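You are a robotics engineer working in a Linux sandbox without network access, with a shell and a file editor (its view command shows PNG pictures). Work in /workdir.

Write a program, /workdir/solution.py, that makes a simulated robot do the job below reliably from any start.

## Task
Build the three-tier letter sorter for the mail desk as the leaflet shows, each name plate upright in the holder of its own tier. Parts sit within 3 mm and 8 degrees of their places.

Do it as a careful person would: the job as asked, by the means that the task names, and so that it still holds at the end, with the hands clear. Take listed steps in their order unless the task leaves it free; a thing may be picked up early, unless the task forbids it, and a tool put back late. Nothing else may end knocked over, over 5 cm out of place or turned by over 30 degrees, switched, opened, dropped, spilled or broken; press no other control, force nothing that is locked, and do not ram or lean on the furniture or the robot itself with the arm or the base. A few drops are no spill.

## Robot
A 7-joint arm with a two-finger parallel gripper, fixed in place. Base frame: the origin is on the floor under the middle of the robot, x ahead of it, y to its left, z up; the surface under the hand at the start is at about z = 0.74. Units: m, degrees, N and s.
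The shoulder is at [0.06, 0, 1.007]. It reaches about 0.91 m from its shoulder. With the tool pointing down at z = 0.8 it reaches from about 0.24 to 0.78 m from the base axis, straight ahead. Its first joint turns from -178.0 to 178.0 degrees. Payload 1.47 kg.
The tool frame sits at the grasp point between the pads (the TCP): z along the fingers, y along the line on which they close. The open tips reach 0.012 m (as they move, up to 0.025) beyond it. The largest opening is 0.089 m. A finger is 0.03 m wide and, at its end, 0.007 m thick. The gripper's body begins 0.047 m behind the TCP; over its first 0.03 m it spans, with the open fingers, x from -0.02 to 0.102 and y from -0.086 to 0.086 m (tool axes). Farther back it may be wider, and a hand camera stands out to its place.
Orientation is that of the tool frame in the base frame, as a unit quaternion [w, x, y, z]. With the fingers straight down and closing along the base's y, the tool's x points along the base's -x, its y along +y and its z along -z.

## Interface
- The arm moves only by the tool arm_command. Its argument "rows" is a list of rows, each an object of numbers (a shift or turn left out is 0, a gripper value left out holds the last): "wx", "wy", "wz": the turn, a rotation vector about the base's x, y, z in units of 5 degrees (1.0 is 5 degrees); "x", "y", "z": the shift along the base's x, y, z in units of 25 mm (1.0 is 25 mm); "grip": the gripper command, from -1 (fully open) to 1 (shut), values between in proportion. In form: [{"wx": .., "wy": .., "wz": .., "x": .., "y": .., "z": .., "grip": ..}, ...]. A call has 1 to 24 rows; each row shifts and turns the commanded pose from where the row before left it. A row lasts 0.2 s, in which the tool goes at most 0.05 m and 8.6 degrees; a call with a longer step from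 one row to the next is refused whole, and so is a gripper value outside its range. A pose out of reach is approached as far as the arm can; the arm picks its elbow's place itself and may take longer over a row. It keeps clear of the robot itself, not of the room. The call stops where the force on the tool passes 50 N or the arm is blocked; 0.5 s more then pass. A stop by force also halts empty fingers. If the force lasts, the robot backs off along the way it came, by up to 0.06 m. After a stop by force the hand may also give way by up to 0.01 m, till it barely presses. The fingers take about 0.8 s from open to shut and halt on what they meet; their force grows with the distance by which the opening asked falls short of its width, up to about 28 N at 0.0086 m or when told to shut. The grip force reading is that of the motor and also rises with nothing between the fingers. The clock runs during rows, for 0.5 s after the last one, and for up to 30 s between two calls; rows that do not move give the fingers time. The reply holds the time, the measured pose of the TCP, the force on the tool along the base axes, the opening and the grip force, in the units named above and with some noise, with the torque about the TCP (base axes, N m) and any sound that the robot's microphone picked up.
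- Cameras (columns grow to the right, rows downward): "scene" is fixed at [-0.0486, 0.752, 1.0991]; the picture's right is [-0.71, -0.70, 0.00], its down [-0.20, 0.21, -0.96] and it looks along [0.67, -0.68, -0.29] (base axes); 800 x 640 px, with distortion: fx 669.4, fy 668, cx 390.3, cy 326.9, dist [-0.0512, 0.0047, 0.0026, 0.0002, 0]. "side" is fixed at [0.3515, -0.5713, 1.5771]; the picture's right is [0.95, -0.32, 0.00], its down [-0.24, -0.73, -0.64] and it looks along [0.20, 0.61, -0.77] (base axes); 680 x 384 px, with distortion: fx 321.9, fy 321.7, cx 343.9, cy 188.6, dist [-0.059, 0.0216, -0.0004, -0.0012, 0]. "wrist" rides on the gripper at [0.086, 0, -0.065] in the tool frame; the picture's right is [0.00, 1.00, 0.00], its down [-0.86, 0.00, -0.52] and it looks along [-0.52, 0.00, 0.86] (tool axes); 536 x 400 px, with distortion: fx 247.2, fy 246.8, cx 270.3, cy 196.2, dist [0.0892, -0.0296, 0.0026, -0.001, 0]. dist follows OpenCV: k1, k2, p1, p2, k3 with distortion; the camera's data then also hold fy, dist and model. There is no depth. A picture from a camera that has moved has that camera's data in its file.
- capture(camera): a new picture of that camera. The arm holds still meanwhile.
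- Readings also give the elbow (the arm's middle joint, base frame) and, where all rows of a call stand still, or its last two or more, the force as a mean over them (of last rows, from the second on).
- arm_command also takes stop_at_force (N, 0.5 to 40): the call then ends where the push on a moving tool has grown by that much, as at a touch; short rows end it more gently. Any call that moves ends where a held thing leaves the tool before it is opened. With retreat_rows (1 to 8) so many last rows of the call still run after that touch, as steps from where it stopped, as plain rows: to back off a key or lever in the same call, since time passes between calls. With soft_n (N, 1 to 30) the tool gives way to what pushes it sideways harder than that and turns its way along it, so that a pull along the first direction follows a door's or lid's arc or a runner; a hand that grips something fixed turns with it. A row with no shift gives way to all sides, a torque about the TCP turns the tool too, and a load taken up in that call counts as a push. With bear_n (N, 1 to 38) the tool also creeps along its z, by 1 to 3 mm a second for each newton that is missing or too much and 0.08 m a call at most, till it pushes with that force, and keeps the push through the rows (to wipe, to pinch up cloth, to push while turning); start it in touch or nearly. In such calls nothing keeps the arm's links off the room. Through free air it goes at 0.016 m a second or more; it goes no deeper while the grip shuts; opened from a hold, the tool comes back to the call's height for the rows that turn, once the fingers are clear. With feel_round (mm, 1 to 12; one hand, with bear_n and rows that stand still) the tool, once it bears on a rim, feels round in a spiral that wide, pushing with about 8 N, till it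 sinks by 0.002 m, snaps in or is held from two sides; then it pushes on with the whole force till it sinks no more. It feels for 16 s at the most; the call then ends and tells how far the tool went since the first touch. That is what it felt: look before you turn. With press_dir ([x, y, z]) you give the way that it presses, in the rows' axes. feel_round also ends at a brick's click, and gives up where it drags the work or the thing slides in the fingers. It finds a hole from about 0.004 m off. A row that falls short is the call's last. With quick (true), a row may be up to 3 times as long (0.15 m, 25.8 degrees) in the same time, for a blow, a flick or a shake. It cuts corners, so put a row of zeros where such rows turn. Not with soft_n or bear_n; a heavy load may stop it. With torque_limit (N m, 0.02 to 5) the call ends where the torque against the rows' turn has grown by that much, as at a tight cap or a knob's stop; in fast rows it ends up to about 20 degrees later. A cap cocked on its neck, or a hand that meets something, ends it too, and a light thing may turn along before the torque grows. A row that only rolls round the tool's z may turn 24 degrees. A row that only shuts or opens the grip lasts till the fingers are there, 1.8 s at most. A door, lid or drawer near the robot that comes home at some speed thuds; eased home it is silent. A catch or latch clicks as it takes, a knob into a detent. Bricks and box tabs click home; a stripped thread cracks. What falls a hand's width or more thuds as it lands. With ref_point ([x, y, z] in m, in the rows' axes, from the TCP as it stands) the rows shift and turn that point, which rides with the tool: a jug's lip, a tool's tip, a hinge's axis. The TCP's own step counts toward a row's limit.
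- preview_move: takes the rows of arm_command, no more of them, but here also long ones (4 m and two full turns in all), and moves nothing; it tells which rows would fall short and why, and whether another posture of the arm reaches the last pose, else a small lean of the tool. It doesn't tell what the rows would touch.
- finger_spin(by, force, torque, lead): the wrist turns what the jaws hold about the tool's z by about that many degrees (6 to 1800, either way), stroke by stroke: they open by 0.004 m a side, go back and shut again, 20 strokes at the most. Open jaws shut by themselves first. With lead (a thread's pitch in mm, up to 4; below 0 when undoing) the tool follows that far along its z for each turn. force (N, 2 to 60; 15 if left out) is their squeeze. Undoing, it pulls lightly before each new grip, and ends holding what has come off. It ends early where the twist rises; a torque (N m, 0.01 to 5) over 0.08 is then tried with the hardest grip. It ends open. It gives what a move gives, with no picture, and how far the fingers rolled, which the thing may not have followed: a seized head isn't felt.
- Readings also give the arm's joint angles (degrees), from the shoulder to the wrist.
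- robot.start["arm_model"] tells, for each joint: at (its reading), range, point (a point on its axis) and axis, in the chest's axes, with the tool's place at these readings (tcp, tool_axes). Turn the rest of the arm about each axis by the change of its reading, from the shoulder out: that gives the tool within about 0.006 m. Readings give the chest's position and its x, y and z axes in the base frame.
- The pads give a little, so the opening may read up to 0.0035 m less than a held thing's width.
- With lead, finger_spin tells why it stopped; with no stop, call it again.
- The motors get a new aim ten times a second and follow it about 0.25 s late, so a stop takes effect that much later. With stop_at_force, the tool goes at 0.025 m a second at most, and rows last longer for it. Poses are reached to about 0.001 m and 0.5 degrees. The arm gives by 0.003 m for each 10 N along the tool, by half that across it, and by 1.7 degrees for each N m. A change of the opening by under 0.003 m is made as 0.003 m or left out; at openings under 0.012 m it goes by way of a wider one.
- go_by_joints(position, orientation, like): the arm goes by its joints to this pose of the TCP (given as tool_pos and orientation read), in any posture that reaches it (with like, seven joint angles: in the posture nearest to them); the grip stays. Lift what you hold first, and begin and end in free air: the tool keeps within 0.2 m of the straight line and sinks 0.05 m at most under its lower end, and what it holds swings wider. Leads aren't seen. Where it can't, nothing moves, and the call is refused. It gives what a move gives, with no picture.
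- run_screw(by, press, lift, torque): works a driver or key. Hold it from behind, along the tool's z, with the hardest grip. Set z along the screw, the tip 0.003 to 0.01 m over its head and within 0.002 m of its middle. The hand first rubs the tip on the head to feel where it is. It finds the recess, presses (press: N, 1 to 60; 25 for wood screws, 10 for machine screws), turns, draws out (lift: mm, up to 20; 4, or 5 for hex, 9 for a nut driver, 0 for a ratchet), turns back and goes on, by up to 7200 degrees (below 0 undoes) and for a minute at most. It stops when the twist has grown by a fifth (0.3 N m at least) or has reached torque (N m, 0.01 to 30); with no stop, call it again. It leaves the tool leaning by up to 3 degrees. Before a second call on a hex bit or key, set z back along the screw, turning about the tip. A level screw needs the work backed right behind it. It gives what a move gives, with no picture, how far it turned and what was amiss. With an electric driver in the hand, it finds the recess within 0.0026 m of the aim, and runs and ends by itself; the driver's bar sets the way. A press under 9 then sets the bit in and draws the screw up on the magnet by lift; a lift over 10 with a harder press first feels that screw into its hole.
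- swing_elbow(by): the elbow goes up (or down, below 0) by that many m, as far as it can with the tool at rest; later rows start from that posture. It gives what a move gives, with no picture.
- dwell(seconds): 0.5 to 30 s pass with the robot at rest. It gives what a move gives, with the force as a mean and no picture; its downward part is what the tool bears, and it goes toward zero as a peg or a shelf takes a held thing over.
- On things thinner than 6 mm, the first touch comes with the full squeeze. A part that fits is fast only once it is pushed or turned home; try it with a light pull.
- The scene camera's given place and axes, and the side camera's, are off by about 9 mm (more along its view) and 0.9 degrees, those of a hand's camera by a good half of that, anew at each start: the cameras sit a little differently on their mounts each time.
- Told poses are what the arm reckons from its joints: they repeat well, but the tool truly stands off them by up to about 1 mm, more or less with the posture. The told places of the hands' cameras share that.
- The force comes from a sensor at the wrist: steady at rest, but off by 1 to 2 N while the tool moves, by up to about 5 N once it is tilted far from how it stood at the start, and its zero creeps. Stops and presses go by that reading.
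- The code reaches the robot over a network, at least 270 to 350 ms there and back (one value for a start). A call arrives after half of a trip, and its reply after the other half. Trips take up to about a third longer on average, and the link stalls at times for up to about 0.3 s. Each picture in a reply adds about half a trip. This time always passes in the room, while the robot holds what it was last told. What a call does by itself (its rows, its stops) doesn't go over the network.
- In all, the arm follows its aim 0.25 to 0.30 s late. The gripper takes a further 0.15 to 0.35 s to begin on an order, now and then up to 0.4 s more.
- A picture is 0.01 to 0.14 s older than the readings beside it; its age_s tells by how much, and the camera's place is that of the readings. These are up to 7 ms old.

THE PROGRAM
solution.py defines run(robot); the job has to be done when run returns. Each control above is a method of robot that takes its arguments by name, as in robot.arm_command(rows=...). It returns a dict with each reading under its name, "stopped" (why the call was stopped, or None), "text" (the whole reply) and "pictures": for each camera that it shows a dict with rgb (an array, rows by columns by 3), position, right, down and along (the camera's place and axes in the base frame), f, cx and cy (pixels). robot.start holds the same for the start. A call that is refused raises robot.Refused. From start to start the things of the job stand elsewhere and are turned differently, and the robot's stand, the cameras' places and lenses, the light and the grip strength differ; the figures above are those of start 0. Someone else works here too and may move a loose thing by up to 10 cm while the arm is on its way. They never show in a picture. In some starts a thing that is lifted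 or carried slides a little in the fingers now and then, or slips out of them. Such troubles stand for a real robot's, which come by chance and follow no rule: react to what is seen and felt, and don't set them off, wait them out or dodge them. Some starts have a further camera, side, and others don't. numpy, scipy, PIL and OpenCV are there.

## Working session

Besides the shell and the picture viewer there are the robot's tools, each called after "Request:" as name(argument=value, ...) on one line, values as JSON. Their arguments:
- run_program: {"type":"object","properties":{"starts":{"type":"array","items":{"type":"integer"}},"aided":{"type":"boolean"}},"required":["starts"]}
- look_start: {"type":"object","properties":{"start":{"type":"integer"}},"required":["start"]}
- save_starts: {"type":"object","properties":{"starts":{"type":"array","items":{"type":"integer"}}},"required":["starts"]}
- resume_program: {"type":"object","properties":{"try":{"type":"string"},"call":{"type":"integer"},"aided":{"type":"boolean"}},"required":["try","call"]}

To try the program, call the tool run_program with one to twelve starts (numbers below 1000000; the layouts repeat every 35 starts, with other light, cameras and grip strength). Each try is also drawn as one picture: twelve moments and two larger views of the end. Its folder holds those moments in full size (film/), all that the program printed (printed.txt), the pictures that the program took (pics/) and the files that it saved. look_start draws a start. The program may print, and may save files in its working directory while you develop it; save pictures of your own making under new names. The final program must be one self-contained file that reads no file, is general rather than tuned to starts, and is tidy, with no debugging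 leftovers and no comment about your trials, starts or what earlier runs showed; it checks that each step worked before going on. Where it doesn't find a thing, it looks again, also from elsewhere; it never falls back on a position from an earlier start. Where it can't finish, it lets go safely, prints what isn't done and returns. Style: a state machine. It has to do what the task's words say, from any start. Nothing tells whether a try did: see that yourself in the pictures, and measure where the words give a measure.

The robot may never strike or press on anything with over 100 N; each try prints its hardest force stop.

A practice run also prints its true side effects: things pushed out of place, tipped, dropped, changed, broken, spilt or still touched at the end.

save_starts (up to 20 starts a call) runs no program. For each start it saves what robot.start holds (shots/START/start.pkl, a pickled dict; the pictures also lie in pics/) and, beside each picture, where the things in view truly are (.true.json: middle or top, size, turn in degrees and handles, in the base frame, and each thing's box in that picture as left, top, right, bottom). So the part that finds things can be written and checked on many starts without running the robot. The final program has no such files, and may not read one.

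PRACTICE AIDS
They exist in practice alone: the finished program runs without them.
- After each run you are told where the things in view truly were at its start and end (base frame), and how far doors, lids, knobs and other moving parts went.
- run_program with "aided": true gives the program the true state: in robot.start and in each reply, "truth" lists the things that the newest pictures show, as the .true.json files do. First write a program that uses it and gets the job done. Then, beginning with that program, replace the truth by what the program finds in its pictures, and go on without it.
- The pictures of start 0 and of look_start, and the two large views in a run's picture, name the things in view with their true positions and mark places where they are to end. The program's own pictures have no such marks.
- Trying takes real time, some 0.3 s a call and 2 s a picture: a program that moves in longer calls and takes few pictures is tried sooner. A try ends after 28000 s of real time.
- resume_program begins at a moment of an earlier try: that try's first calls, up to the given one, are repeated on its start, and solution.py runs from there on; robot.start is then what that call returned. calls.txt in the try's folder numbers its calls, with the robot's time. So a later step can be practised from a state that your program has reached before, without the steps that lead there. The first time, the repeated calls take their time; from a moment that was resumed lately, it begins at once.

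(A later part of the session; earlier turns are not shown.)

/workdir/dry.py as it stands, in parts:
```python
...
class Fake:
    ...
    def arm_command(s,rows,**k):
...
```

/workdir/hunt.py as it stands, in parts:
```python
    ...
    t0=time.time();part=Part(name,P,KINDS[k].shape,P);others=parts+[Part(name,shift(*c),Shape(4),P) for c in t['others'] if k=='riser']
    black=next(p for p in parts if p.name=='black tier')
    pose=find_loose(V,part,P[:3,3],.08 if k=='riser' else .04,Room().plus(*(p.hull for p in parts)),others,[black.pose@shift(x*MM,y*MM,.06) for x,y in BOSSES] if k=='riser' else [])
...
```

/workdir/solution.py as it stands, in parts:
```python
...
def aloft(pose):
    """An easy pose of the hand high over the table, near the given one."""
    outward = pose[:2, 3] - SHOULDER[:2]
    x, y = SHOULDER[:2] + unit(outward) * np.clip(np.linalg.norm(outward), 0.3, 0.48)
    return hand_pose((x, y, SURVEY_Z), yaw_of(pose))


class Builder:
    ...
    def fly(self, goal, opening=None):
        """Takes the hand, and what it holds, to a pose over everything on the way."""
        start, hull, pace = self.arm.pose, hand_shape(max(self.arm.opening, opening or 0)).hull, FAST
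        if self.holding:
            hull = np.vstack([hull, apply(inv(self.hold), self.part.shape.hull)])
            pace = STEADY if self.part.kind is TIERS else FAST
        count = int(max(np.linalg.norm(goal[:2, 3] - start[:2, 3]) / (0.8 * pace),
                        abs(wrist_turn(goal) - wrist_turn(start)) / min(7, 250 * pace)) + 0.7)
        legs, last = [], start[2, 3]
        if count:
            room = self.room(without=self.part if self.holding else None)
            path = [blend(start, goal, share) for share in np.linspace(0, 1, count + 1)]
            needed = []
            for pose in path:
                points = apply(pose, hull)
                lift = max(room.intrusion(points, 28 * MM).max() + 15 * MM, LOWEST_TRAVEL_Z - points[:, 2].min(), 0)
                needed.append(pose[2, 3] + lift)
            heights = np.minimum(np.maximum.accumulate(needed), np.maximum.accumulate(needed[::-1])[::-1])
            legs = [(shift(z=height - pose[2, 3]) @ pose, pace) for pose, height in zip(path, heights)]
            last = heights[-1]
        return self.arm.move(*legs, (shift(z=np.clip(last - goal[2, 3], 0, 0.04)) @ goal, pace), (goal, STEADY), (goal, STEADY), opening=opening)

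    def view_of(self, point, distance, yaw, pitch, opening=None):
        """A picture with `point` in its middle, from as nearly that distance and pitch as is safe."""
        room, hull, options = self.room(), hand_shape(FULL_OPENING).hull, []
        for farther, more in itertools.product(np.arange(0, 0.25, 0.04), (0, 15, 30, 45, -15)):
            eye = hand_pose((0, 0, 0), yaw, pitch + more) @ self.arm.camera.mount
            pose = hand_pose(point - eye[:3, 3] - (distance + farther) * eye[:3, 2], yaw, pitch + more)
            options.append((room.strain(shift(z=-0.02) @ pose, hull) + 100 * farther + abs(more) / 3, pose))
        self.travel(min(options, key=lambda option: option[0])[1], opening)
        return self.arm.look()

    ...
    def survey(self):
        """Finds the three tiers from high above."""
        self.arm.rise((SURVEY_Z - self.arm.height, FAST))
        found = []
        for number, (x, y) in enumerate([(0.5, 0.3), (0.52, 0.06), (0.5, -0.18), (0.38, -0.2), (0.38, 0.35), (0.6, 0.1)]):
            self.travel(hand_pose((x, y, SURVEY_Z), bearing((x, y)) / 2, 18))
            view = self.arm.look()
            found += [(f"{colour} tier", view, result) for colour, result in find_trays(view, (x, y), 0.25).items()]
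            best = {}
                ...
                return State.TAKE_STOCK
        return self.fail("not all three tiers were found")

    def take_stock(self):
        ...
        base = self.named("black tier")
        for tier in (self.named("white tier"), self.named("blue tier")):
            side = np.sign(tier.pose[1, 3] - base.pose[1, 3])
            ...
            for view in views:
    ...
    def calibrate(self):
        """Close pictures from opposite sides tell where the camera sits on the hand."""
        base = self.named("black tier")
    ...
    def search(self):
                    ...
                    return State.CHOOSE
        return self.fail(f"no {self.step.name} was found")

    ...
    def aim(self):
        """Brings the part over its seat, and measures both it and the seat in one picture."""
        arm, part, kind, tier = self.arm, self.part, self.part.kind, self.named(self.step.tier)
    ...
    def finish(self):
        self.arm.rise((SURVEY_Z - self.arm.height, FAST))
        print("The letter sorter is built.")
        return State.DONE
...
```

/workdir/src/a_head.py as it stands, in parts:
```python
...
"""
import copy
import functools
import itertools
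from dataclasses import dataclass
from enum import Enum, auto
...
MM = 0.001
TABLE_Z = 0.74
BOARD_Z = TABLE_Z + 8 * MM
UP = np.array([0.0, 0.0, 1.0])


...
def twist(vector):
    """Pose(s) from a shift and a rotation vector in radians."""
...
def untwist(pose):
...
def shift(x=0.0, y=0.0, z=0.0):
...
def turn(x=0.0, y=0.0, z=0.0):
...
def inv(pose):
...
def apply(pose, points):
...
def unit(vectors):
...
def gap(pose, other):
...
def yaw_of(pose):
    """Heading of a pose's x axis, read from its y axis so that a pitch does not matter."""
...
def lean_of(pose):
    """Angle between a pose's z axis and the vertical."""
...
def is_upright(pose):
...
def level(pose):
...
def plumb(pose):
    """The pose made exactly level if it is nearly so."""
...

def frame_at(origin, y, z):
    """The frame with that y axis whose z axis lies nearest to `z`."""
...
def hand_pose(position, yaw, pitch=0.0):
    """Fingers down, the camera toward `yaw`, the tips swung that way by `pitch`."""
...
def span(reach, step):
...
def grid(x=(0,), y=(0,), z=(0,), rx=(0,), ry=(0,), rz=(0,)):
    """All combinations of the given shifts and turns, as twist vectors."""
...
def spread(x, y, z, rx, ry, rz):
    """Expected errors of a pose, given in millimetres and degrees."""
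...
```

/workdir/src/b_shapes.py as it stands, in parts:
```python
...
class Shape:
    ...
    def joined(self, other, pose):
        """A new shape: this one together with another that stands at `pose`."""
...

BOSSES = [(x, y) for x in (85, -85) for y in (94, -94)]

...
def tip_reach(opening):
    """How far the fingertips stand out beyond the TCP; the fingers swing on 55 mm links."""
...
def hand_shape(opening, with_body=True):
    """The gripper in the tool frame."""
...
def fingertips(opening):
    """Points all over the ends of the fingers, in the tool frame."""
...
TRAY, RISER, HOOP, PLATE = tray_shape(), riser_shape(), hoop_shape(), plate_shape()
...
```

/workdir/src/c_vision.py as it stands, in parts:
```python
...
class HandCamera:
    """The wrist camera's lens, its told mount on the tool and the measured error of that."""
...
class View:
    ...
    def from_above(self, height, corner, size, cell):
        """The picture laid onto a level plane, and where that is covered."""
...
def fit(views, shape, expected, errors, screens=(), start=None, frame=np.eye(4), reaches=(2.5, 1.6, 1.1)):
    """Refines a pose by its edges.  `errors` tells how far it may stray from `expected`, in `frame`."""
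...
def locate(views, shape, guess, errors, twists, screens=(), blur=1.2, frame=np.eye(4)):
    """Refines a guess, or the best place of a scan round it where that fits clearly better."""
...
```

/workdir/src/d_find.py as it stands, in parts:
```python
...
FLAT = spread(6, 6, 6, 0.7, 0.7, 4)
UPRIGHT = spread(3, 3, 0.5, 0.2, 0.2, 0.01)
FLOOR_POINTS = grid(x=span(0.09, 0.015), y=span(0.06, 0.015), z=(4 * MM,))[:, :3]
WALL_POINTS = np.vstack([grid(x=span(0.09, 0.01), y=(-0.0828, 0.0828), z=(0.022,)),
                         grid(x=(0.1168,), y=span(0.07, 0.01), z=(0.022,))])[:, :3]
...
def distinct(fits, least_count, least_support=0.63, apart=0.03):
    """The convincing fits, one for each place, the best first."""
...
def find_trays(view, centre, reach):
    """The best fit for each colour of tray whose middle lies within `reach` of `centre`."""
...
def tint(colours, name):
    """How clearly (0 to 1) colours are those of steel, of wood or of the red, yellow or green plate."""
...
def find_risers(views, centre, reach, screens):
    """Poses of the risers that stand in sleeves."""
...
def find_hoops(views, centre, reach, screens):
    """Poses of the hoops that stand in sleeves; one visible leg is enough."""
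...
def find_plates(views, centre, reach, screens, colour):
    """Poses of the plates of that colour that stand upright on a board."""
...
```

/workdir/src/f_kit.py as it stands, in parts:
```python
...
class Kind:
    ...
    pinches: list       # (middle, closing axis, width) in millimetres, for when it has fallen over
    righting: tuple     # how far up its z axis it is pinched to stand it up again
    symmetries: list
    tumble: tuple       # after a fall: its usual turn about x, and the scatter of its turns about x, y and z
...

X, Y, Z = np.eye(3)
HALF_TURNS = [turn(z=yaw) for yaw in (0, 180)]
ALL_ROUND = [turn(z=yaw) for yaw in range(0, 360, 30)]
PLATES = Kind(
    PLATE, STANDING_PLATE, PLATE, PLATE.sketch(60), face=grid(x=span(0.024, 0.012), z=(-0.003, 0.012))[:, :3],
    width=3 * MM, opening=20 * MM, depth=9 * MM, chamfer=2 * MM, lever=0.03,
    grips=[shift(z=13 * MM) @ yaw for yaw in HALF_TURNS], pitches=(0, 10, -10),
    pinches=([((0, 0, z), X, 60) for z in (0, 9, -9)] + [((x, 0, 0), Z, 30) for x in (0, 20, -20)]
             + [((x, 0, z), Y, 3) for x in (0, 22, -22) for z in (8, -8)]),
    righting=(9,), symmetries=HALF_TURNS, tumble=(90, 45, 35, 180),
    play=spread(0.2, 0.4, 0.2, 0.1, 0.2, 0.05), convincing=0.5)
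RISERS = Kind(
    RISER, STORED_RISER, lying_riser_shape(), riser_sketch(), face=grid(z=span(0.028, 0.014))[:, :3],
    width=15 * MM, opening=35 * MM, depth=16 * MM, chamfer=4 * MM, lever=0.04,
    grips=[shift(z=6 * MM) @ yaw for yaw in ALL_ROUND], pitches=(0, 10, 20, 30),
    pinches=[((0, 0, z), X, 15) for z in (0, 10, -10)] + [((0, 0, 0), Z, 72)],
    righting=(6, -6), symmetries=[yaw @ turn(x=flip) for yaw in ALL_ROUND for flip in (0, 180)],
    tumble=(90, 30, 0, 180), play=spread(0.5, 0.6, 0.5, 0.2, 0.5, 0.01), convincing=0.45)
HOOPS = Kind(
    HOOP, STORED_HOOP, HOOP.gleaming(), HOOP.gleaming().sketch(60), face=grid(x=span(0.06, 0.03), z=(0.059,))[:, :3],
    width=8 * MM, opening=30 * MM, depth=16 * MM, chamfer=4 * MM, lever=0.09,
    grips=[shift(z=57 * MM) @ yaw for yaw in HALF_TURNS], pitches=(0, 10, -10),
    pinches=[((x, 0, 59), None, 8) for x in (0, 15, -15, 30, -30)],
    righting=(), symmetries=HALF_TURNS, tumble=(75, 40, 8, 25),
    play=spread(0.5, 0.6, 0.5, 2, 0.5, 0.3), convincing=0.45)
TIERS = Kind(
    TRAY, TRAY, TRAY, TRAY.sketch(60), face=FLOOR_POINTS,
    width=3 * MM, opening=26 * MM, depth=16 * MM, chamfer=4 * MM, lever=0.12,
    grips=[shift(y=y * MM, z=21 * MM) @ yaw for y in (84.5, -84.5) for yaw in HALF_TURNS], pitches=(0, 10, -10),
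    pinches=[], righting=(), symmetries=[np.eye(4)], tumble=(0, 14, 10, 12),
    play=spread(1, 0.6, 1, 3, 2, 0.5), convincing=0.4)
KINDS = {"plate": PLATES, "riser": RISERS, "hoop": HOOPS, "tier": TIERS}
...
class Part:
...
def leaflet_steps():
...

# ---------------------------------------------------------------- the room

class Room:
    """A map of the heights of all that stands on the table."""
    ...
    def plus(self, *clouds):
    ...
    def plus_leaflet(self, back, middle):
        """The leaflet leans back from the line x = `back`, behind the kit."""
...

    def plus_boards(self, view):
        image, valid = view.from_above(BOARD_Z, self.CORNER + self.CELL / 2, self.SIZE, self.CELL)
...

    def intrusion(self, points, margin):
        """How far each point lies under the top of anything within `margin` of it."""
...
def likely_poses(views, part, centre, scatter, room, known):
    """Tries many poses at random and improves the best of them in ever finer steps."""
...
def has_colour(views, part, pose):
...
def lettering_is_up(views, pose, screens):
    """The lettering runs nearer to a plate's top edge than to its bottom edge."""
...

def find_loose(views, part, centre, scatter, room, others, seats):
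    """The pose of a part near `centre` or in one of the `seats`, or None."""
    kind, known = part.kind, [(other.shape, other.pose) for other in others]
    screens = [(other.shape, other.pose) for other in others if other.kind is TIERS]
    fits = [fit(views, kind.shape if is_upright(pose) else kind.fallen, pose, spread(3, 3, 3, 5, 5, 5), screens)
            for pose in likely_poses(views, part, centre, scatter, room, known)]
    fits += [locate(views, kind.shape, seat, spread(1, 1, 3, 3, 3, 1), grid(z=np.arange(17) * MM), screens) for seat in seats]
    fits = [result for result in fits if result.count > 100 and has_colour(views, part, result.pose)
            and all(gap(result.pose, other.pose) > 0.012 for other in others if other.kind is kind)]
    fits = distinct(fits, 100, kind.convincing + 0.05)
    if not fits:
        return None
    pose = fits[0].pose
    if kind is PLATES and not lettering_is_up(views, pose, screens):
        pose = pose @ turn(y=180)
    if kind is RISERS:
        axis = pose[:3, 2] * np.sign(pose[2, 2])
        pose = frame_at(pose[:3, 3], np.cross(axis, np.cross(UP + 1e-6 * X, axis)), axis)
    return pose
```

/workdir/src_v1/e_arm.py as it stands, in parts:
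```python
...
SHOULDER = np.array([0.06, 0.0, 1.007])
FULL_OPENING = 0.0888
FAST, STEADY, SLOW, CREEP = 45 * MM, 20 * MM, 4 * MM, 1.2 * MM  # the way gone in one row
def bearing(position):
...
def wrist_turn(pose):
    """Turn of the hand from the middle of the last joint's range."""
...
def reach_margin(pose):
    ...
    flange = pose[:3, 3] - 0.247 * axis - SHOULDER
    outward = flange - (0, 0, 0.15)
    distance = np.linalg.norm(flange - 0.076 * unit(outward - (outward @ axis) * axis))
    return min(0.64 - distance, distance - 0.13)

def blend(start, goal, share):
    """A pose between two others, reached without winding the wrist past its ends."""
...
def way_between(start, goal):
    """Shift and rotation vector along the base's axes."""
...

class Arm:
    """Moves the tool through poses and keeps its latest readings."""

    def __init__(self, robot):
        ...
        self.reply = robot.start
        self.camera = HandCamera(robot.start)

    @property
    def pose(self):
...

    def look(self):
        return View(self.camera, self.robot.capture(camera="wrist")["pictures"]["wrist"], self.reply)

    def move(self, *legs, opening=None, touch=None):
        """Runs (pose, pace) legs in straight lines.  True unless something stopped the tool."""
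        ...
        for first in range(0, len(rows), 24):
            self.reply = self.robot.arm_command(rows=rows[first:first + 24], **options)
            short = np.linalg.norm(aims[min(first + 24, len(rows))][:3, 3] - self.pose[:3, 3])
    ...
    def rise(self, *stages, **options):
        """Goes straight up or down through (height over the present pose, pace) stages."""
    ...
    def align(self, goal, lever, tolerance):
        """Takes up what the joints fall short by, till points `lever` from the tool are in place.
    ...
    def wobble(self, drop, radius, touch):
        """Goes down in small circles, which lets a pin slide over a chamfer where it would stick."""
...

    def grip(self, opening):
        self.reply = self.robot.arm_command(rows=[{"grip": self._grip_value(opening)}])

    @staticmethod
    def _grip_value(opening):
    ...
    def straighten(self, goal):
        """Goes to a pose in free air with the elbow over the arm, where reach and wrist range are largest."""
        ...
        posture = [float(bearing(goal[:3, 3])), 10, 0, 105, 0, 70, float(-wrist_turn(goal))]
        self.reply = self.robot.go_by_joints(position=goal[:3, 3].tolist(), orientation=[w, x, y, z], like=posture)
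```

View /workdir/v/a.png

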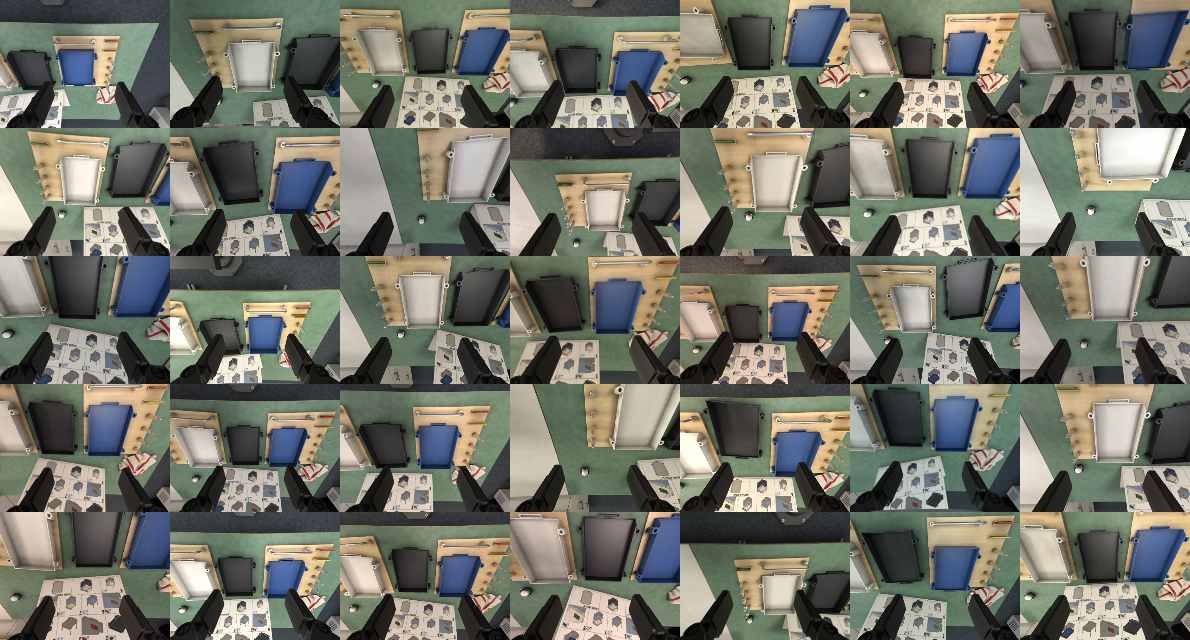

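```bash
cd /workdir && python - <<'EOF'
p='src/a_head.py';s=open(p).read()
s=s.replace("import copy\nimport functools\nimport itertools\n","import contextlib\nimport copy\nimport functools\nimport itertools\n")
s=s.replace("UP = np.array([0.0, 0.0, 1.0])\n","X, Y, Z = np.eye(3)\n")
s=s.replace('''def frame_at(origin, y, z):''','''def square_to(vector, axis):
    """The direction nearest to `vector` that stands at right angles to `axis`."""
    return unit(vector - (vector @ axis) * axis)


def frame_at(origin, y, z):''')
open(p,'w').write(s)

p='src/e_arm.py';s=open(p).read()
s=s.replace('''    outward = flange - (0, 0, 0.15)
    distance = np.linalg.norm(flange - 0.076 * unit(outward - (outward @ axis) * axis))
''','''    distance = np.linalg.norm(flange - 0.076 * square_to(flange - 0.15 * Z, axis))
''')
s=s.replace('''class Arm:
''','''class Dropped(Exception):
    """The held part has left the fingers."""


class Arm:
''')
s=s.replace('''        self.camera = HandCamera(robot.start)
''','''        self.camera = HandCamera(robot.start)
        self.held = 0.0     # the width of what the fingers hold
''')
s=s.replace('''    def look(self):
''','''    def _read(self, reply):
        self.reply = reply
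        if self.held and (self.opening < 0.4 * self.held or "left the tool" in (reply["stopped"] or "")):
            self.held = 0.0
            raise Dropped

    def look(self):
''')
s=s.replace("self.reply = self.robot.arm_command(rows=rows[first:first + 24], **options)","self._read(self.robot.arm_command(rows=rows[first:first + 24], **options))")
old=s[s.index("    def grip(self, opening):"):s.index("    @staticmethod")]
s=s.replace(old,'''    def shut(self, width):
        """True if the fingers have met a thing of that width."""
        self._read(self.robot.arm_command(rows=[{"grip": 1.0}]))
        self.held = width if abs(self.opening - width) < 1.5 * MM + 0.05 * width else 0.0
        return self.held > 0

    def open(self, opening):
        self.held = 0.0
        self._read(self.robot.arm_command(rows=[{"grip": self._grip_value(opening)}]))

    def wait(self, seconds):
        self._read(self.robot.dwell(seconds=seconds))

''')
s=s.replace('''        self.reply = self.robot.go_by_joints(position=goal[:3, 3].tolist(), orientation=[w, x, y, z], like=posture)
''','''        with contextlib.suppress(self.robot.Refused):
            self._read(self.robot.go_by_joints(position=goal[:3, 3].tolist(), orientation=[w, x, y, z], like=posture))
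''')
open(p,'w').write(s)

p='src/f_kit.py';s=open(p).read()
s=s.replace("X, Y, Z = np.eye(3)\n","")
s=s.replace('''    righting: tuple     # how far up its z axis it is pinched to stand it up again
''','''    righting: list      # (place along its z axis, width) in millimetres, to stand it up from lying flat
''')
s=s.replace("righting=(9,)","righting=[(9, 60)]").replace("righting=(6, -6)","righting=[(6, 15)]").replace("righting=()","righting=[]")
s=s.replace('''# ---------------------------------------------------------------- the room
''','''# ---------------------------------------------------------------- grips

PAD_CENTRE = 14 * MM    # beyond the TCP
SKIM = 0.4 * MM         # between the fingertips and the floor on which a fallen part lies


@dataclass
class Grip:
    hold: np.ndarray        # the tool's pose in the part's frame
    width: float
    opening: float
    cost: float
    ready: bool = True      # the part can go into its seat in this grip
    grounded: bool = False  # the fingertips reach down to the floor


def upright_grips(kind):
    return [Grip(place @ hand_pose((0, 0, 0), 0, pitch) @ shift(z=-PAD_CENTRE), kind.width, kind.opening, abs(pitch) / 4)
            for place, pitch in itertools.product(kind.grips, kind.pitches)]


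def laid_flat(kind, pose, floor):
    return frame_at((*pose[:2, 3], floor + kind.width / 2), Z, pose[:3, 2])


def righting_grips(kind):
    """Slanting grips on a part that is laid flat; a quarter turn of the hand then stands it upright."""
    flips = [symmetry for symmetry in kind.symmetries if symmetry[1, 1] > 0.99]
    return [Grip(flip @ hand_pose((0, SKIM - kind.width / 2, z * MM), 90, pitch) @ shift(15 * MM, 0, -tip_reach(width * MM)),
                 width * MM, (width + 12) * MM, 0, grounded=True)
            for flip, (z, width), pitch in itertools.product(flips, kind.righting, (-30, -38))]


def pinches(part):
    """Ways to get hold of a part that lies anyhow, good only for carrying it to a better place."""
    grips, floor = [], part.hull[:, 2].min() + SKIM
    for middle, axis, width in part.kind.pinches:
        across = unit(np.cross(part.pose[:3, 0], Z)) if axis is None else part.pose[:3, :3] @ axis
        if abs(across[2]) > 0.7:
            continue
        across[2] *= abs(across[2]) > 0.3
        centre = apply(part.pose, np.multiply(middle, MM))
        off_centre = np.linalg.norm(np.subtract(middle, part.kind.pinches[0][0]))
        for sign, (pitch, aside) in itertools.product((1, -1), ((0, 0), (0, 10), (0, -10), (25, 14), (-25, -14))):
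            pose = frame_at(centre, sign * across, -Z) @ turn(y=pitch) @ shift(aside * MM, 0, 8 * MM - tip_reach(width * MM))
            short = max(0, floor - apply(pose, fingertips(width * MM))[:, 2].min())
            cost = 100 + abs(aside) + abs(pitch) + off_centre / 2 + width / 4 + 30 * abs(across[2])
            grips.append(Grip(inv(part.pose) @ shift(z=short) @ pose, width * MM, (width + 12) * MM, cost, False, short > 0))
    return grips


def floor_places(part, hold, tier):
    """Tool poses that lay a held plate or riser on a tier's floor, as flat as a modest lean of the hand allows."""
    axes = (hand_pose((0, 0, 0), 0) @ inv(hold))[:3, :3].T
    upper_side = square_to(Z, axes[2]) if part.kind is RISERS else axes[1] * np.copysign(1, axes[1, 2])
    lean = min(np.arccos(np.clip(upper_side[2], -1, 1)), np.radians(35))
    hand = twist(np.r_[0, 0, 0, lean * unit(np.cross(upper_side, Z))]) @ hand_pose((0, 0, 0), 0)
    for yaw in ALL_ROUND:
        pose = yaw @ hand @ inv(hold)
        place = tier.pose[:3, 3] - 0.03 * square_to(pose[:3, 2], Z) - pose[:3, 3]
        place[2] = tier.pose[2, 3] + FLOOR_Z - apply(pose, part.shape.hull)[:, 2].min()
        yield shift(*place) @ pose @ hold


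def hanging_places(hold, tier):
    """Tool poses that lay a hoop's bar across a rear corner of a tier, where its legs can swing down outside."""
    bar = frame_at((0, 0, 0.059), np.cross(-hold[:3, 2], X), square_to(-hold[:3, 2], X))
    for side, half_turn in itertools.product((1, -1), HALF_TURNS):
        chord = tier.pose @ shift(0.0765, 0.0425 * side, 0.044) @ turn(z=-45 * side)
        pose = chord @ half_turn @ inv(bar)
        if side * chord[:3, 1] @ pose[:3, 2] < 0.2:
            yield pose @ hold


# ---------------------------------------------------------------- the room
''')
old=s[s.index("def find_loose("):]
s=s.replace(old,'''def find_loose(views, part, centre, scatter, room, others, seats):
    """The pose of a part near `centre` or in one of the `seats`, or None."""
    kind, known = part.kind, [(other.shape, other.pose) for other in others]
    screens = [(other.shape, other.pose) for other in others if other.kind is TIERS]
    fits = [fit(views, kind.shape if lean_of(pose) < 25 else kind.fallen, pose, spread(3, 3, 3, 5, 5, 5), screens)
            for pose in likely_poses(views, part, centre, scatter, room, known)]
    fits = [result for result in fits if has_colour(views, part, result.pose)]
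    fits += [fit_in_seat(views, kind, seat, screens) for seat in seats]
    fits = [result for result in fits if np.median(room.intrusion(apply(result.pose, kind.face), 0)) < 5 * MM]
    fits = distinct(fits, 100, kind.convincing + 0.05)
    if not fits:
        return None
    pose = fits[0].pose
    if kind is RISERS:
        axis = pose[:3, 2] * np.copysign(1, pose[2, 2])
        return frame_at(pose[:3, 3], square_to(Z + 0.01 * X, axis), axis)
    if kind is PLATES:
        slotted = lean_of(pose) < 25 and any(gap(pose, seat) < 0.01 for seat in seats)
        return pose if (is_upright(pose) if slotted else lettering_is_up(views, pose, screens)) else pose @ turn(y=180)
    return pose

''')
s=s.replace('''def find_loose(''','''def fit_in_seat(views, kind, seat, screens):
    return locate(views, kind.shape, seat, spread(1, 1, 3, 2, 2, 1), grid(z=np.arange(17) * MM), screens)


def find_loose(''')
open(p,'w').write(s)

p='src/b_shapes.py';s=open(p).read()
s=s.replace("BOSSES = [","FLOOR_Z = 4 * MM\nBOSSES = [")
open(p,'w').write(s)
p='src/d_find.py';s=open(p).read()
s=s.replace("z=(4 * MM,))[:, :3]\nWALL","z=(FLOOR_Z,))[:, :3]\nWALL")
open(p,'w').write(s)
EOF
cat > src/g_task.py <<'EOF'

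# ---------------------------------------------------------------- the state machine

class State(Enum):
    SURVEY = auto()
    TAKE_STOCK = auto()
    CALIBRATE = auto()
    CHOOSE = auto()
    INSPECT = auto()
    GRASP = auto()
    AIM = auto()
    INSERT = auto()
    RELEASE = auto()
    VERIFY = auto()
    TICK_OFF = auto()
    PROBE = auto()
    LOST = auto()
    SEARCH = auto()
    SET_DOWN = auto()
    FINISH = auto()
    GIVE_UP = auto()
    DONE = auto()


SURVEY_Z = 1.13
LOWEST_TRAVEL_Z = 0.835
MOST_SETBACKS = 14      # within one step of the leaflet


def aloft(pose):
    """An easy pose of the hand high over the table, near the given one."""
    outward = pose[:2, 3] - SHOULDER[:2]
    x, y = SHOULDER[:2] + unit(outward) * np.clip(np.linalg.norm(outward), 0.3, 0.48)
    return hand_pose((x, y, SURVEY_Z), yaw_of(pose))


def backed_off(pose, distance):
    """The tool pose farther up, on the way along which open fingers slide past a part."""
    return shift(*(distance * square_to(Z, pose[:3, 1]))) @ pose


def cheapest(options):
    return min(options, key=lambda option: option[0])[1]


class Builder:
    def __init__(self, robot):
        self.arm = Arm(robot)
        self.steps = leaflet_steps()
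        self.parts = []
        self.fixtures = Room()
        self.sightings = []     # of the tiers, till the camera is calibrated
        self.part = None        # the one being worked on
        self.grip = None
        self.sought = None      # the part that was last searched for
        self.failed = []        # tool poses that did not work in this step
        self.setbacks = 0
        self.stalls = 0
        self.trouble = ""

    def run(self):
        state = State.SURVEY
        while state is not State.DONE:
            try:
                state = getattr(self, state.name.lower())()
            except Dropped:
                state = State.LOST
            except self.arm.robot.Refused as refusal:
                state = State.DONE if state is State.GIVE_UP else self.fail(f"the robot refused a call ({refusal})")

    def fail(self, trouble):
        self.trouble = trouble
        return State.GIVE_UP

    def setback(self, trouble, remedy):
        self.setbacks += 1
        if self.setbacks > MOST_SETBACKS:
            return self.fail(trouble)
        print(f"Setback: {trouble}.")
        return remedy

    def look_for(self, part, trouble):
        self.sought = part
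        return self.setback(trouble, State.SEARCH)

    # ------------------------------------------------------------ what is known

    @property
    def step(self):
        return next((step for step in self.steps if not step.done), None)

    @property
    def tier(self):
        return self.named(self.step.tier)

    @property
    def seat(self):
        return self.tier.pose @ self.step.seat

    def named(self, name):
        return next(part for part in self.parts if part.name == name)

    def spare(self, name):
        return [part for part in self.parts if part.name == name and not part.placed]

    def lacking(self, name):
        return sum(step.name == name and not step.done for step in self.steps) - len(self.spare(name))

    def room(self, without=None):
        hidden = (without, self.part if self.arm.held else None)
        return self.fixtures.plus(*(part.hull for part in self.parts if part not in hidden))

    def screens(self, without=None):
        return [(part.shape, part.pose) for part in self.parts if part is not without and part.kind is TIERS]

    def is_seated(self, part):
        too_high = part.hull[:, 2].max() - apply(self.seat, part.shape.hull)[:, 2].max()
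        return gap(part.pose, self.seat) < 3.5 * MM and lean_of(part.pose) < 6 and too_high < 2.5 * MM

    def strain(self, room, pose, opening):
        repeats = sum(gap(pose, other) < 6 * MM and np.linalg.norm(way_between(pose, other)[3:]) < 0.2
                      for other in self.failed)
        return room.strain(pose, opening) + 150 * repeats

    def seatings(self, grip):
        """The tool's pose for each way round that the part may go into its seat."""
        poses = [self.seat @ symmetry @ grip.hold for symmetry in self.part.kind.symmetries]
        return [pose for pose in poses if pose[2, 2] < -0.5]

    def nearest_seating(self):
        return cheapest((np.linalg.norm(way_between(self.arm.pose, pose)), pose) for pose in self.seatings(self.grip))

    def grip_cost(self, room, pose, grip):
        onward = min(self.strain(room, goal, grip.opening) for goal in self.seatings(grip)) if grip.ready else 0
        return grip.cost + self.strain(room, pose @ grip.hold, grip.opening) + onward

    def possible_grips(self):
        part, kind = self.part, self.part.kind
        if is_upright(part.pose) or kind is TIERS:
            return upright_grips(kind)
        for tier in self.parts:
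            if tier.kind is TIERS and kind.righting:
                flat = laid_flat(kind, part.pose, tier.pose[2, 3] + FLOOR_Z)
                inside = (abs(apply(inv(tier.pose), flat[:3, 3])[:2]) < (0.115, 0.08)).all()
                if inside and gap(flat, part.pose) < 3 * MM and part.hull[:, 2].max() < flat[2, 3] + kind.width / 2 + 5 * MM:
                    part.pose = flat
                    return righting_grips(kind) + pinches(part)
        return pinches(part)

    # ------------------------------------------------------------ moving and looking

    def travel(self, goal, opening=None):
        """Straight moves wind the elbow round, so it is first unwound high over the table."""
        if abs(self.arm.elbow_swing) > (60 if self.arm.held else 35):
            self.fly(aloft(self.arm.pose))
            self.arm.straighten(aloft(goal))
        return self.fly(goal, opening)

    def fly(self, goal, opening=None):
        """Takes the hand, and what it holds, to a pose over everything on the way."""
        start, pace = self.arm.pose, FAST
        hull = hand_shape(round(max(self.arm.opening, opening or 0), 3)).hull
        if self.arm.held:
            hull = np.vstack([hull, apply(inv(self.grip.hold), self.part.shape.hull)])
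            pace = STEADY if self.part.kind is TIERS else FAST
        turned = max(abs(wrist_turn(goal) - wrist_turn(start)), np.degrees(np.linalg.norm(way_between(start, goal)[3:])))
        count = int(max(np.linalg.norm(goal[:2, 3] - start[:2, 3]) / (0.8 * pace), turned / min(7, 250 * pace)) + 0.7)
        legs, last = [], start[2, 3]
        if count:
            room, needed = self.room(), []
            path = [blend(start, goal, share) for share in np.linspace(0, 1, count + 1)]
            for pose in path:
                points = apply(pose, hull)
                lift = max(room.intrusion(points, 28 * MM).max() + 20 * MM, LOWEST_TRAVEL_Z - points[:, 2].min(), 0)
                needed.append(pose[2, 3] + lift)
            heights = np.minimum(np.maximum.accumulate(needed), np.maximum.accumulate(needed[::-1])[::-1])
            legs = [(shift(z=height - pose[2, 3]) @ pose, pace) for pose, height in zip(path, heights)]
            last = heights[-1]
        above = shift(z=np.clip(last - goal[2, 3], 0, 0.04)) @ goal
        return self.arm.move(*legs, (above, pace), (goal, STEADY), (goal, STEADY), opening=opening)

    def view_of(self, point, distance, yaw, pitch):
        """A picture with `point` in its middle, from as nearly that distance and pitch as is safe."""
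        room, options = self.room(), []
        for farther, more in itertools.product(np.arange(0, 0.25, 0.04), (0, 15, 30, 45, -15)):
            eye = hand_pose((0, 0, 0), yaw, pitch + more) @ self.arm.camera.mount
            pose = hand_pose(point - eye[:3, 3] - (distance + farther) * eye[:3, 2], yaw, pitch + more)
            options.append((room.strain(shift(z=-0.02) @ pose, FULL_OPENING) + 100 * farther + abs(more) / 3, pose))
        self.travel(cheapest(options), None if self.arm.held else FULL_OPENING)
        return self.look()

    def look(self):
        view = self.arm.look()
        if self.arm.held:
            view.fingers = view.fingers.joined(self.part.shape, inv(self.grip.hold))
        return view

    def refit(self, part, view, screens=()):
        """Measures a standing part anew, near where it was.  False if the picture shows that it is not there."""
        twists = grid(span(0.006, 0.001), span(0.006, 0.001), rz=(0,) if part.kind is RISERS else span(2, 1))
        result = locate([view], part.shape, plumb(part.pose), spread(2, 2, 0.7, 0.2, 0.2, 2), twists,
                        [*self.screens(part), *screens])
        if result.count > 30 and result.support > part.kind.convincing:
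            part.pose = result.pose
        return result.count <= 30 or result.support > part.kind.convincing

    def sight_tier(self, part, view):
        """Adds a picture of a tier to those that measure the camera's mounting.  True if it is there."""
        result = locate([view], TRAY, part.pose, FLAT, grid(span(0.008, 0.002), span(0.008, 0.002), span(0.006, 0.003)))
        if result.support > 0.5:
            self.sightings.append((part.name, view, inv(view.pose) @ result.pose))
            self.adjust_camera()
        return result.support > TIERS.convincing

    def adjust_camera(self):
        tiers = [part for part in self.parts if part.kind is TIERS]
        rough = {tier.name: level(tier.pose) for tier in tiers}
        for tier in tiers:
            rough[tier.name][2, 3] = TABLE_Z if tier.placed else BOARD_Z
        poses = calibrate(self.arm.camera, self.sightings, rough)
        for tier in tiers:
            tier.pose = tier.home = poses[tier.name]

    def list_parts(self, views, centre):
        place = (views, centre, 0.27, self.screens())
        for name in sorted({step.name for step in self.steps if self.lacking(step.name) > 0}):
            kind = KINDS[name.split()[-1]]
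            fits = (find_risers(*place) if kind is RISERS else find_hoops(*place) if kind is HOOPS
                    else find_plates(*place, name.split()[0]))
            room = self.room()
            fits = [result for result in fits
                    if np.median(room.intrusion(apply(result.pose, kind.face), 4 * MM)) < -2 * MM]
            self.parts += [Part(name, result.pose, kind.stored, result.pose) for result in fits[:self.lacking(name)]]

    # ------------------------------------------------------------ getting to know the scene

    def survey(self):
        """Finds the three tiers from high above."""
        self.arm.rise((SURVEY_Z - self.arm.height, FAST))
        stations, found = [(0.5, 0.3), (0.52, 0.06), (0.5, -0.18), (0.38, -0.2), (0.38, 0.35), (0.6, 0.1)], []
        for number, (x, y) in enumerate(stations):
            self.travel(hand_pose((x, y, SURVEY_Z), bearing((x, y)) / 2, 18))
            view = self.look()
            found += [(f"{colour} tier", view, result) for colour, result in find_trays(view, (x, y), 0.25).items()]
            best = {}
            for name, _, result in sorted(found, key=lambda entry: -entry[2].support):
                if all(gap(result.pose, pose) > 0.16 for pose in best.values()):
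                    best.setdefault(name, result.pose)
            if number >= 2 and len(best) == 3:
                self.parts = [Part(name, pose, TRAY, pose, placed=name == "black tier") for name, pose in best.items()]
                self.sightings = [(name, view, inv(view.pose) @ result.pose) for name, view, result in found
                                  if gap(result.pose @ shift(x=0.1), best[name] @ shift(x=0.1)) < 0.025]
                self.adjust_camera()
                self.fixtures = Room().plus_leaflet(max(tier.pose[0, 3] for tier in self.parts) + 0.145,
                                                    best["black tier"][1, 3])
                return State.TAKE_STOCK
        return self.fail("not all three tiers were found")

    def take_stock(self):
        """Finds the small parts on the boards beside the base tier, from more sides while any is lacking."""
        base = self.named("black tier")
        for swings in ((-60, 60), (-15, 105), (-105, 15)):
            for tier in (self.named("white tier"), self.named("blue tier")):
                side = np.sign(tier.home[1, 3] - base.home[1, 3])
                centre = tier.home[:3, 3] + (-0.03, 0.05 * side, 0.02)
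                views = [self.view_of(centre, 0.3, bearing(centre) + swing * side, 12) for swing in swings]
                if self.sightings and not any([self.sight_tier(tier, view) for view in views]):
                    return self.setback(f"the {tier.name} is not where it was", State.SURVEY)
                self.list_parts(views, centre)
            if not any(self.lacking(step.name) for step in self.steps):
                break
        if not self.spare(self.step.name):
            return self.fail(f"no {self.step.name} was found")
        return State.CALIBRATE if self.sightings else State.CHOOSE

    def calibrate(self):
        """Close pictures from opposite sides tell where the camera sits on the hand."""
        base = self.named("black tier")
        for yaw in (90, -90):
            if not self.sight_tier(base, self.view_of(base.pose[:3, 3] + 0.02 * Z, 0.19, yaw, 0)):
                return self.setback("the black tier is not where it was", State.SURVEY)
        self.sightings = []
        return State.CHOOSE

    # ------------------------------------------------------------ one step of the leaflet

    def choose(self):
        """Picks the part for the next step; those round the next tier go first, to clear the way to it."""
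        if self.step is None:
            return State.FINISH
        if not self.spare(self.step.name):
            return self.setback(f"no {self.step.name} is known", State.TAKE_STOCK)
        next_tier = self.named("blue tier" if self.step.tier == "black tier" else "white tier")
        self.part = cheapest((np.linalg.norm(part.pose[:2, 3] - SHOULDER[:2]) + (gap(part.pose, next_tier.pose) > 0.3), part)
                             for part in self.spare(self.step.name))
        return State.INSPECT

    def inspect(self):
        """Plans a grip that also suits the seat, and measures the part from right above it."""
        part, room = self.part, self.room(without=self.part)
        part.pose, grips = plumb(part.pose), self.possible_grips()
        if not grips:
            return self.look_for(part, f"the {part.name} offers no grip")
        self.grip = cheapest((self.grip_cost(room, part.pose, grip), grip) for grip in grips)
        before, just_found, self.sought = part.pose, self.sought is part, None
        if not self.travel(backed_off(part.pose @ self.grip.hold, 0.05), self.grip.opening):
            self.failed.append(part.pose @ self.grip.hold)
            return self.setback(f"the hand did not get over the {part.name}", State.INSPECT)
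        if is_upright(part.pose) and not self.refit(part, self.look()) and not just_found:
            return self.look_for(part, f"the {part.name} is not where it was")
        if gap(part.pose, before) > 6 * MM:
            return self.setback(f"the {part.name} stands a little aside", State.INSPECT)
        return State.GRASP

    def reach_round(self):
        """Brings the open fingers round the part; the floor under a fallen one is found by touch."""
        arm, part, grip = self.arm, self.part, self.grip
        goal = part.pose @ grip.hold
        if not grip.grounded:
            return arm.move((backed_off(goal, 0.04), STEADY), (goal, 5 * MM), touch=8)
        if not arm.move((backed_off(goal, 0.012), 5 * MM), (backed_off(goal, -0.008), CREEP), touch=5):
            raised = apply(arm.pose, fingertips(arm.opening))[:, 2].min() - part.hull[:, 2].min()
            if raised > 4 * MM:
                return False
            part.pose = shift(z=raised) @ part.pose
        return arm.move((part.pose @ grip.hold, CREEP), (part.pose @ grip.hold, CREEP))

    def grasp(self):
        arm, part, grip = self.arm, self.part, self.grip
        part.pose = plumb(part.pose)
        reached = self.reach_round()
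        if reached:
            arm.align(part.pose @ grip.hold, 0.03, 1 * MM)
        if not (reached and arm.shut(grip.width)):
            self.failed.append(part.pose @ grip.hold)
            self.let_go()
            return self.look_for(part, f"the fingers did not get hold of the {part.name}")
        left_by_the_pads = (1, 0, 1, 0, 1, 0)
        grip.hold = grip.hold @ twist(untwist(inv(part.pose @ grip.hold) @ arm.pose) * left_by_the_pads)
        if part.shape is not part.kind.shape:
            self.fixtures = self.fixtures.plus(part.hull[part.hull[:, 2] < BOARD_Z + 18.5 * MM])
        part.shape, self.stalls = part.kind.shape, 0
        arm.rise((4 * MM, SLOW), (25 * MM, 2 * SLOW))
        return State.AIM if grip.ready else State.SET_DOWN

    def measure_hold(self, view):
        """Finds out how the part sits in the fingers, in which it may have sagged or slid down."""
        part, kind, grip = self.part, self.part.kind, self.grip
        sags = grid(y=span(0.001, 0.0005), ry=span(3, 0.5) if kind is TIERS else (0,),
                    rx=span(6, 0.5) if kind in (TIERS, HOOPS) else (0,))
        slides = np.outer((0,) if kind is PLATES else np.arange(-3, 15) * MM, np.r_[-view.tool[2, :3], 0, 0, 0])
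        result = locate([view], part.shape, view.tool @ inv(grip.hold), kind.play * (2 if grip.grounded else 1),
                        (sags + slides[:, None]).reshape(-1, 6), frame=grip.hold)
        grip.hold, part.pose = inv(result.pose) @ view.tool, result.pose

    def aim(self):
        """Brings the part over its seat, and measures both it and the seat in one picture."""
        part, kind, tier, room = self.part, self.part.kind, self.tier, self.room()
        goal = cheapest((self.strain(room, pose, self.grip.opening), pose) for pose in self.seatings(self.grip))
        inward = (0.08 if kind is TIERS else 0 if self.grip.grounded else 0.03) * square_to((tier.pose - goal)[:3, 3], Z)
        if not self.travel(shift(*(inward + (kind.depth + 0.022) * Z)) @ goal):
            self.failed.append(goal)
            return self.stall(f"the {part.name} did not get over its seat")
        view = self.arm.look()
        self.measure_hold(view)
        if not self.refit(tier, view, [(part.shape, part.pose)]):
            return self.look_for(tier, f"the {tier.name} is not where it was")
        return State.INSERT

    def stall(self, trouble):
        self.stalls += 1
        return self.setback(trouble, State.AIM if self.stalls < 4 else State.SET_DOWN)

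    def insert(self):
        """Wobbles the part over the chamfer of its seat and pushes it down till it stops at the right depth."""
        arm, kind, goal = self.arm, self.part.kind, self.nearest_seating()
        entry = shift(z=kind.depth + 2 * MM) @ goal
        if not arm.move((shift(z=0.014) @ entry, 2 * SLOW), (entry, SLOW), (entry, SLOW), touch=6):
            return State.PROBE
        arm.align(entry, kind.lever, 0.7 * MM)
        bottom, unloaded = goal[2, 3], arm.force
        guided = bottom + kind.depth - kind.chamfer
        for radius in (0.8 * MM, 1.2 * MM, 1.2 * MM, 1.6 * MM):
            arm.wobble(min(max(arm.height - guided + 2 * MM, 3 * MM), arm.height - bottom), radius, touch=10)
            if arm.height < guided - MM:
                drop = arm.height - bottom
                arm.rise((min(0, 2 * MM - drop), 2 * CREEP), (-drop - 0.012, CREEP), touch=6)
                if abs(arm.height - bottom) < 2 * MM:
                    return State.RELEASE
                if arm.height < bottom:
                    break
            push = (arm.force - unloaded) * (1, 1, 0)
            nudge = 0.7 * MM * unit(push) * (np.linalg.norm(push) > 0.8)
            arm.move((shift(*nudge) @ shift(z=2.5 * MM) @ arm.pose, SLOW))
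        return State.PROBE

    def let_go(self):
        self.arm.open(self.grip.opening)
        self.arm.move((backed_off(self.arm.pose, 0.05), STEADY), (backed_off(self.arm.pose, 0.05), STEADY))

    def release(self):
        self.part.pose = self.arm.pose @ inv(self.grip.hold)
        self.let_go()
        return State.VERIFY

    def verify(self):
        part = self.part
        result = fit_in_seat([self.look()], part.kind, self.seat, self.screens(part))
        part.pose = result.pose
        if result.support < part.kind.convincing or not self.is_seated(part):
            return self.look_for(part, f"the {part.name} is not seen to be in its seat")
        return State.TICK_OFF

    def tick_off(self):
        part, step, tier = self.part, self.step, self.tier
        if part.kind is TIERS:
            part.pose = self.seat
        else:
            tier.shape = tier.shape.joined(part.shape, step.seat)
            self.parts.remove(part)
        part.placed = step.done = True
        self.failed, self.setbacks = [], 0
        return State.CHOOSE

    # ------------------------------------------------------------ putting things right

    def probe(self):
        """Touches the part down beside its seat, which tells how far it has slid in the fingers."""
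        arm, grip = self.arm, self.grip
        beside = shift(*(7 * MM * self.tier.pose[:3, 0] + self.part.kind.depth * Z)) @ self.nearest_seating()
        arm.rise((beside[2, 3] + 0.018 - arm.height, SLOW))
        arm.move((shift(z=0.018) @ beside, SLOW))
        if not arm.move((shift(z=-0.012) @ beside, 2 * CREEP), touch=5):
            grip.hold = inv(shift(z=beside[2, 3] - arm.height) @ arm.pose @ inv(grip.hold)) @ arm.pose
        arm.rise((0.02, 2 * SLOW))
        return self.stall(f"the {self.part.name} did not go in as expected")

    def lost(self):
        part = self.part
        part.pose = self.arm.pose @ inv(self.grip.hold)
        self.let_go()
        return self.look_for(part, f"the {part.name} has slipped out of the fingers")

    def search(self):
        """Looks from three sides for a part that has fallen or been moved, in ever wider rings."""
        part, kind = self.sought, self.sought.kind
        stack = [other for other in self.parts if part.placed and other.placed]
        others = [other for other in self.parts if other not in (part, self.part, *stack)]
        seats = [] if part.placed else [part.home, self.seat]
        rings = [(0, 0), (0, 0)] + [(radius, angle) for radius in (0.12, 0.24) for angle in range(0, 360, 60)]
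        for number, (radius, angle) in enumerate(rings):
            centre = apply(shift(*part.pose[:3, 3]) @ turn(z=angle), radius * X)
            centre[2] = min(centre[2], centre[2] + self.room(without=part).intrusion(centre[None], 0.04)[0])
            swings, pitch = ((-110, 0, 110), 12) if number != 1 else ((-70, 20, 70), -5)
            views = [self.view_of(centre, 0.33 if kind is TIERS else 0.26, bearing(centre) + swing, pitch) for swing in swings]
            room = self.fixtures.plus(*(other.hull for other in others))
            pose = find_loose(views, part, centre, 0.08 if kind in (RISERS, TIERS) else 0.05, room, others, seats)
            if pose is not None:
                self.fixtures = self.fixtures.plus_boards(views)
                return self.take_up_again(part, pose, stack)
        if kind is TIERS:
            return self.fail(f"the {part.name} was not found again")
        self.parts.remove(part)
        return self.setback(f"the {part.name} was not found again", State.CHOOSE)

    def take_up_again(self, part, pose, stack):
        if stack:
            motion = plumb(pose) @ inv(part.pose)
            for tier in stack:
                tier.pose = motion @ tier.pose
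            return State.AIM if self.arm.held else State.CHOOSE
        at_home = gap(pose, part.home) < 4 * MM and is_upright(pose)
        part.pose, part.shape = pose, part.kind.stored if at_home else part.kind.shape
        return State.TICK_OFF if self.is_seated(part) else State.INSPECT

    def put_down(self):
        """Leaves the held part where it lies safely and can be taken afresh."""
        arm, part, grip, room = self.arm, self.part, self.grip, self.room()
        if part.kind is TIERS:
            options = [(0, part.home @ grip.hold)]
        elif part.kind is HOOPS:
            options = [(self.strain(room, pose, grip.opening)
                        + 3000 * max(0, room.intrusion(apply(pose @ inv(grip.hold), HOOP.hull), 0.01).max()), pose)
                       for pose in hanging_places(grip.hold, self.tier)]
        else:
            floor = self.tier.pose[2, 3] + FLOOR_Z
            options = [(self.strain(room, pose, grip.opening)
                        + min(self.grip_cost(room, laid_flat(part.kind, pose @ inv(grip.hold), floor), righting)
                              for righting in righting_grips(part.kind)), pose)
                       for pose in floor_places(part, grip.hold, self.tier)]
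        goal = cheapest(options)
        if not self.travel(shift(z=0.03) @ goal):
            self.failed.append(goal)
            return False
        arm.move((shift(z=0.012) @ goal, 5 * MM), (shift(z=-0.015) @ goal, 2 * CREEP), touch=5)
        part.pose = arm.pose @ inv(grip.hold)
        arm.rise((0.5 * MM, CREEP))
        self.let_go()
        return True

    def set_down(self):
        if not self.put_down():
            return self.setback(f"the {self.part.name} did not get to a resting place", State.SET_DOWN)
        self.arm.wait(6 if self.part.kind is HOOPS else 1)
        return self.look_for(self.part, f"the {self.part.name} has to be taken afresh")

    # ------------------------------------------------------------ the end

    def finish(self):
        """Lifts the hand clear and takes a last look at the top tier with its plate and hoops."""
        top = self.named("white tier")
        stands = self.refit(top, self.view_of(top.pose[:3, 3] + 0.03 * Z, 0.3, bearing(top.pose[:3, 3]), 25))
        self.fly(aloft(self.arm.pose))
        print("The letter sorter is built." if stands else "All steps are done, but the sorter is not where it was built.")
        return State.DONE

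    def give_up(self):
        print(f"Stopped: {self.trouble}. Not done: {'; '.join(str(step) for step in self.steps if not step.done)}.")
        with contextlib.suppress(Dropped):
            if self.arm.held and not self.put_down():
                self.arm.rise((TABLE_Z - self.arm.height, SLOW), touch=5)
                self.let_go()
        self.fly(aloft(self.arm.pose))
        return State.DONE


def run(robot):
    Builder(robot).run()
EOF
python - <<'EOF'
p='/workdir/src/f_kit.py';s=open(p).read()
old=s[s.index("    def plus_boards"):s.index("    def intrusion")]
s=s.replace(old,'''    def plus_boards(self, views):
        """The boards are where all the views show wood."""
        layers = [view.from_above(BOARD_Z, self.CORNER + self.CELL / 2, self.SIZE, self.CELL) for view in views]
        votes = sum((tint(image, "wood") > 0.5) * valid for image, valid in layers)
        return Room(np.maximum(self.heights, np.float32(BOARD_Z) * (votes.T > len(views) - 0.5)))

''')
open(p,'w').write(s)
EOF
cat dev.py | head -30; grep -n "UP" src/*.py
```

```text
import pickle,glob,sys,time,numpy as np,cv2
exec(''.join(open(f).read() for f in sorted(glob.glob('/workdir/src/*.py'))))
from mont import mont
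from truth import truth
np.set_printoptions(precision=2,suppress=True,linewidth=170)
def load(d):
    L=pickle.load(open(d+'/log.pkl','rb'));cam=HandCamera(L[0][2]);V=[];w=L[0][2]['grip_width']
    for i,(n,k,r,t) in enumerate(L):
        w=r if 'grip_width' in r else w
        if n=='capture' and 'wrist' in r['pictures']: v=View(cam,r['pictures']['wrist'],w);v.call=i;V.append(v)
    return L,cam,V
def draw(v,items,s=2,crop=None):
    im=cv2.resize(np.clip(v.image[...,::-1],0,255).astype(np.uint8),None,fx=s,fy=s,interpolation=cv2.INTER_CUBIC)
    for it in items:
        P,_=v.outline(it[0],it[1],it[2] if len(it)>2 else ())
        for p in v.pixels(apply(inv(v.pose)@it[1],P)): cv2.circle(im,tuple(np.int32((p*s+(s-1)/2)*16)),8+3*s,(0,0,255),-1,cv2.LINE_AA,4)
    return im if crop is None else im[crop[1]*s:crop[3]*s,crop[0]*s:crop[2]*s]
def pp(T): return f"{T[:3,3]*1e3} yaw {yaw_of(T):.2f} lean {lean_of(T):.2f}"
def true_tray(t): return shift(*t['centre'][:2],t['foot_top_z'][0])@turn(z=t['yaw']+90)@shift(x=0.0052)
src/d_find.py:4:UPRIGHT = spread(3, 3, 0.5, 0.2, 0.2, 0.01)
src/d_find.py:104:    return distinct([fit(views, STORED_RISER, pose, UPRIGHT, screens) for pose in places], 90, 0.52)
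src/g_task.py:21:    GIVE_UP = auto()
src/g_task.py:69:                state = State.DONE if state is State.GIVE_UP else self.fail(f"the robot refused a call ({refusal})")
src/g_task.py:73:        return State.GIVE_UP
```

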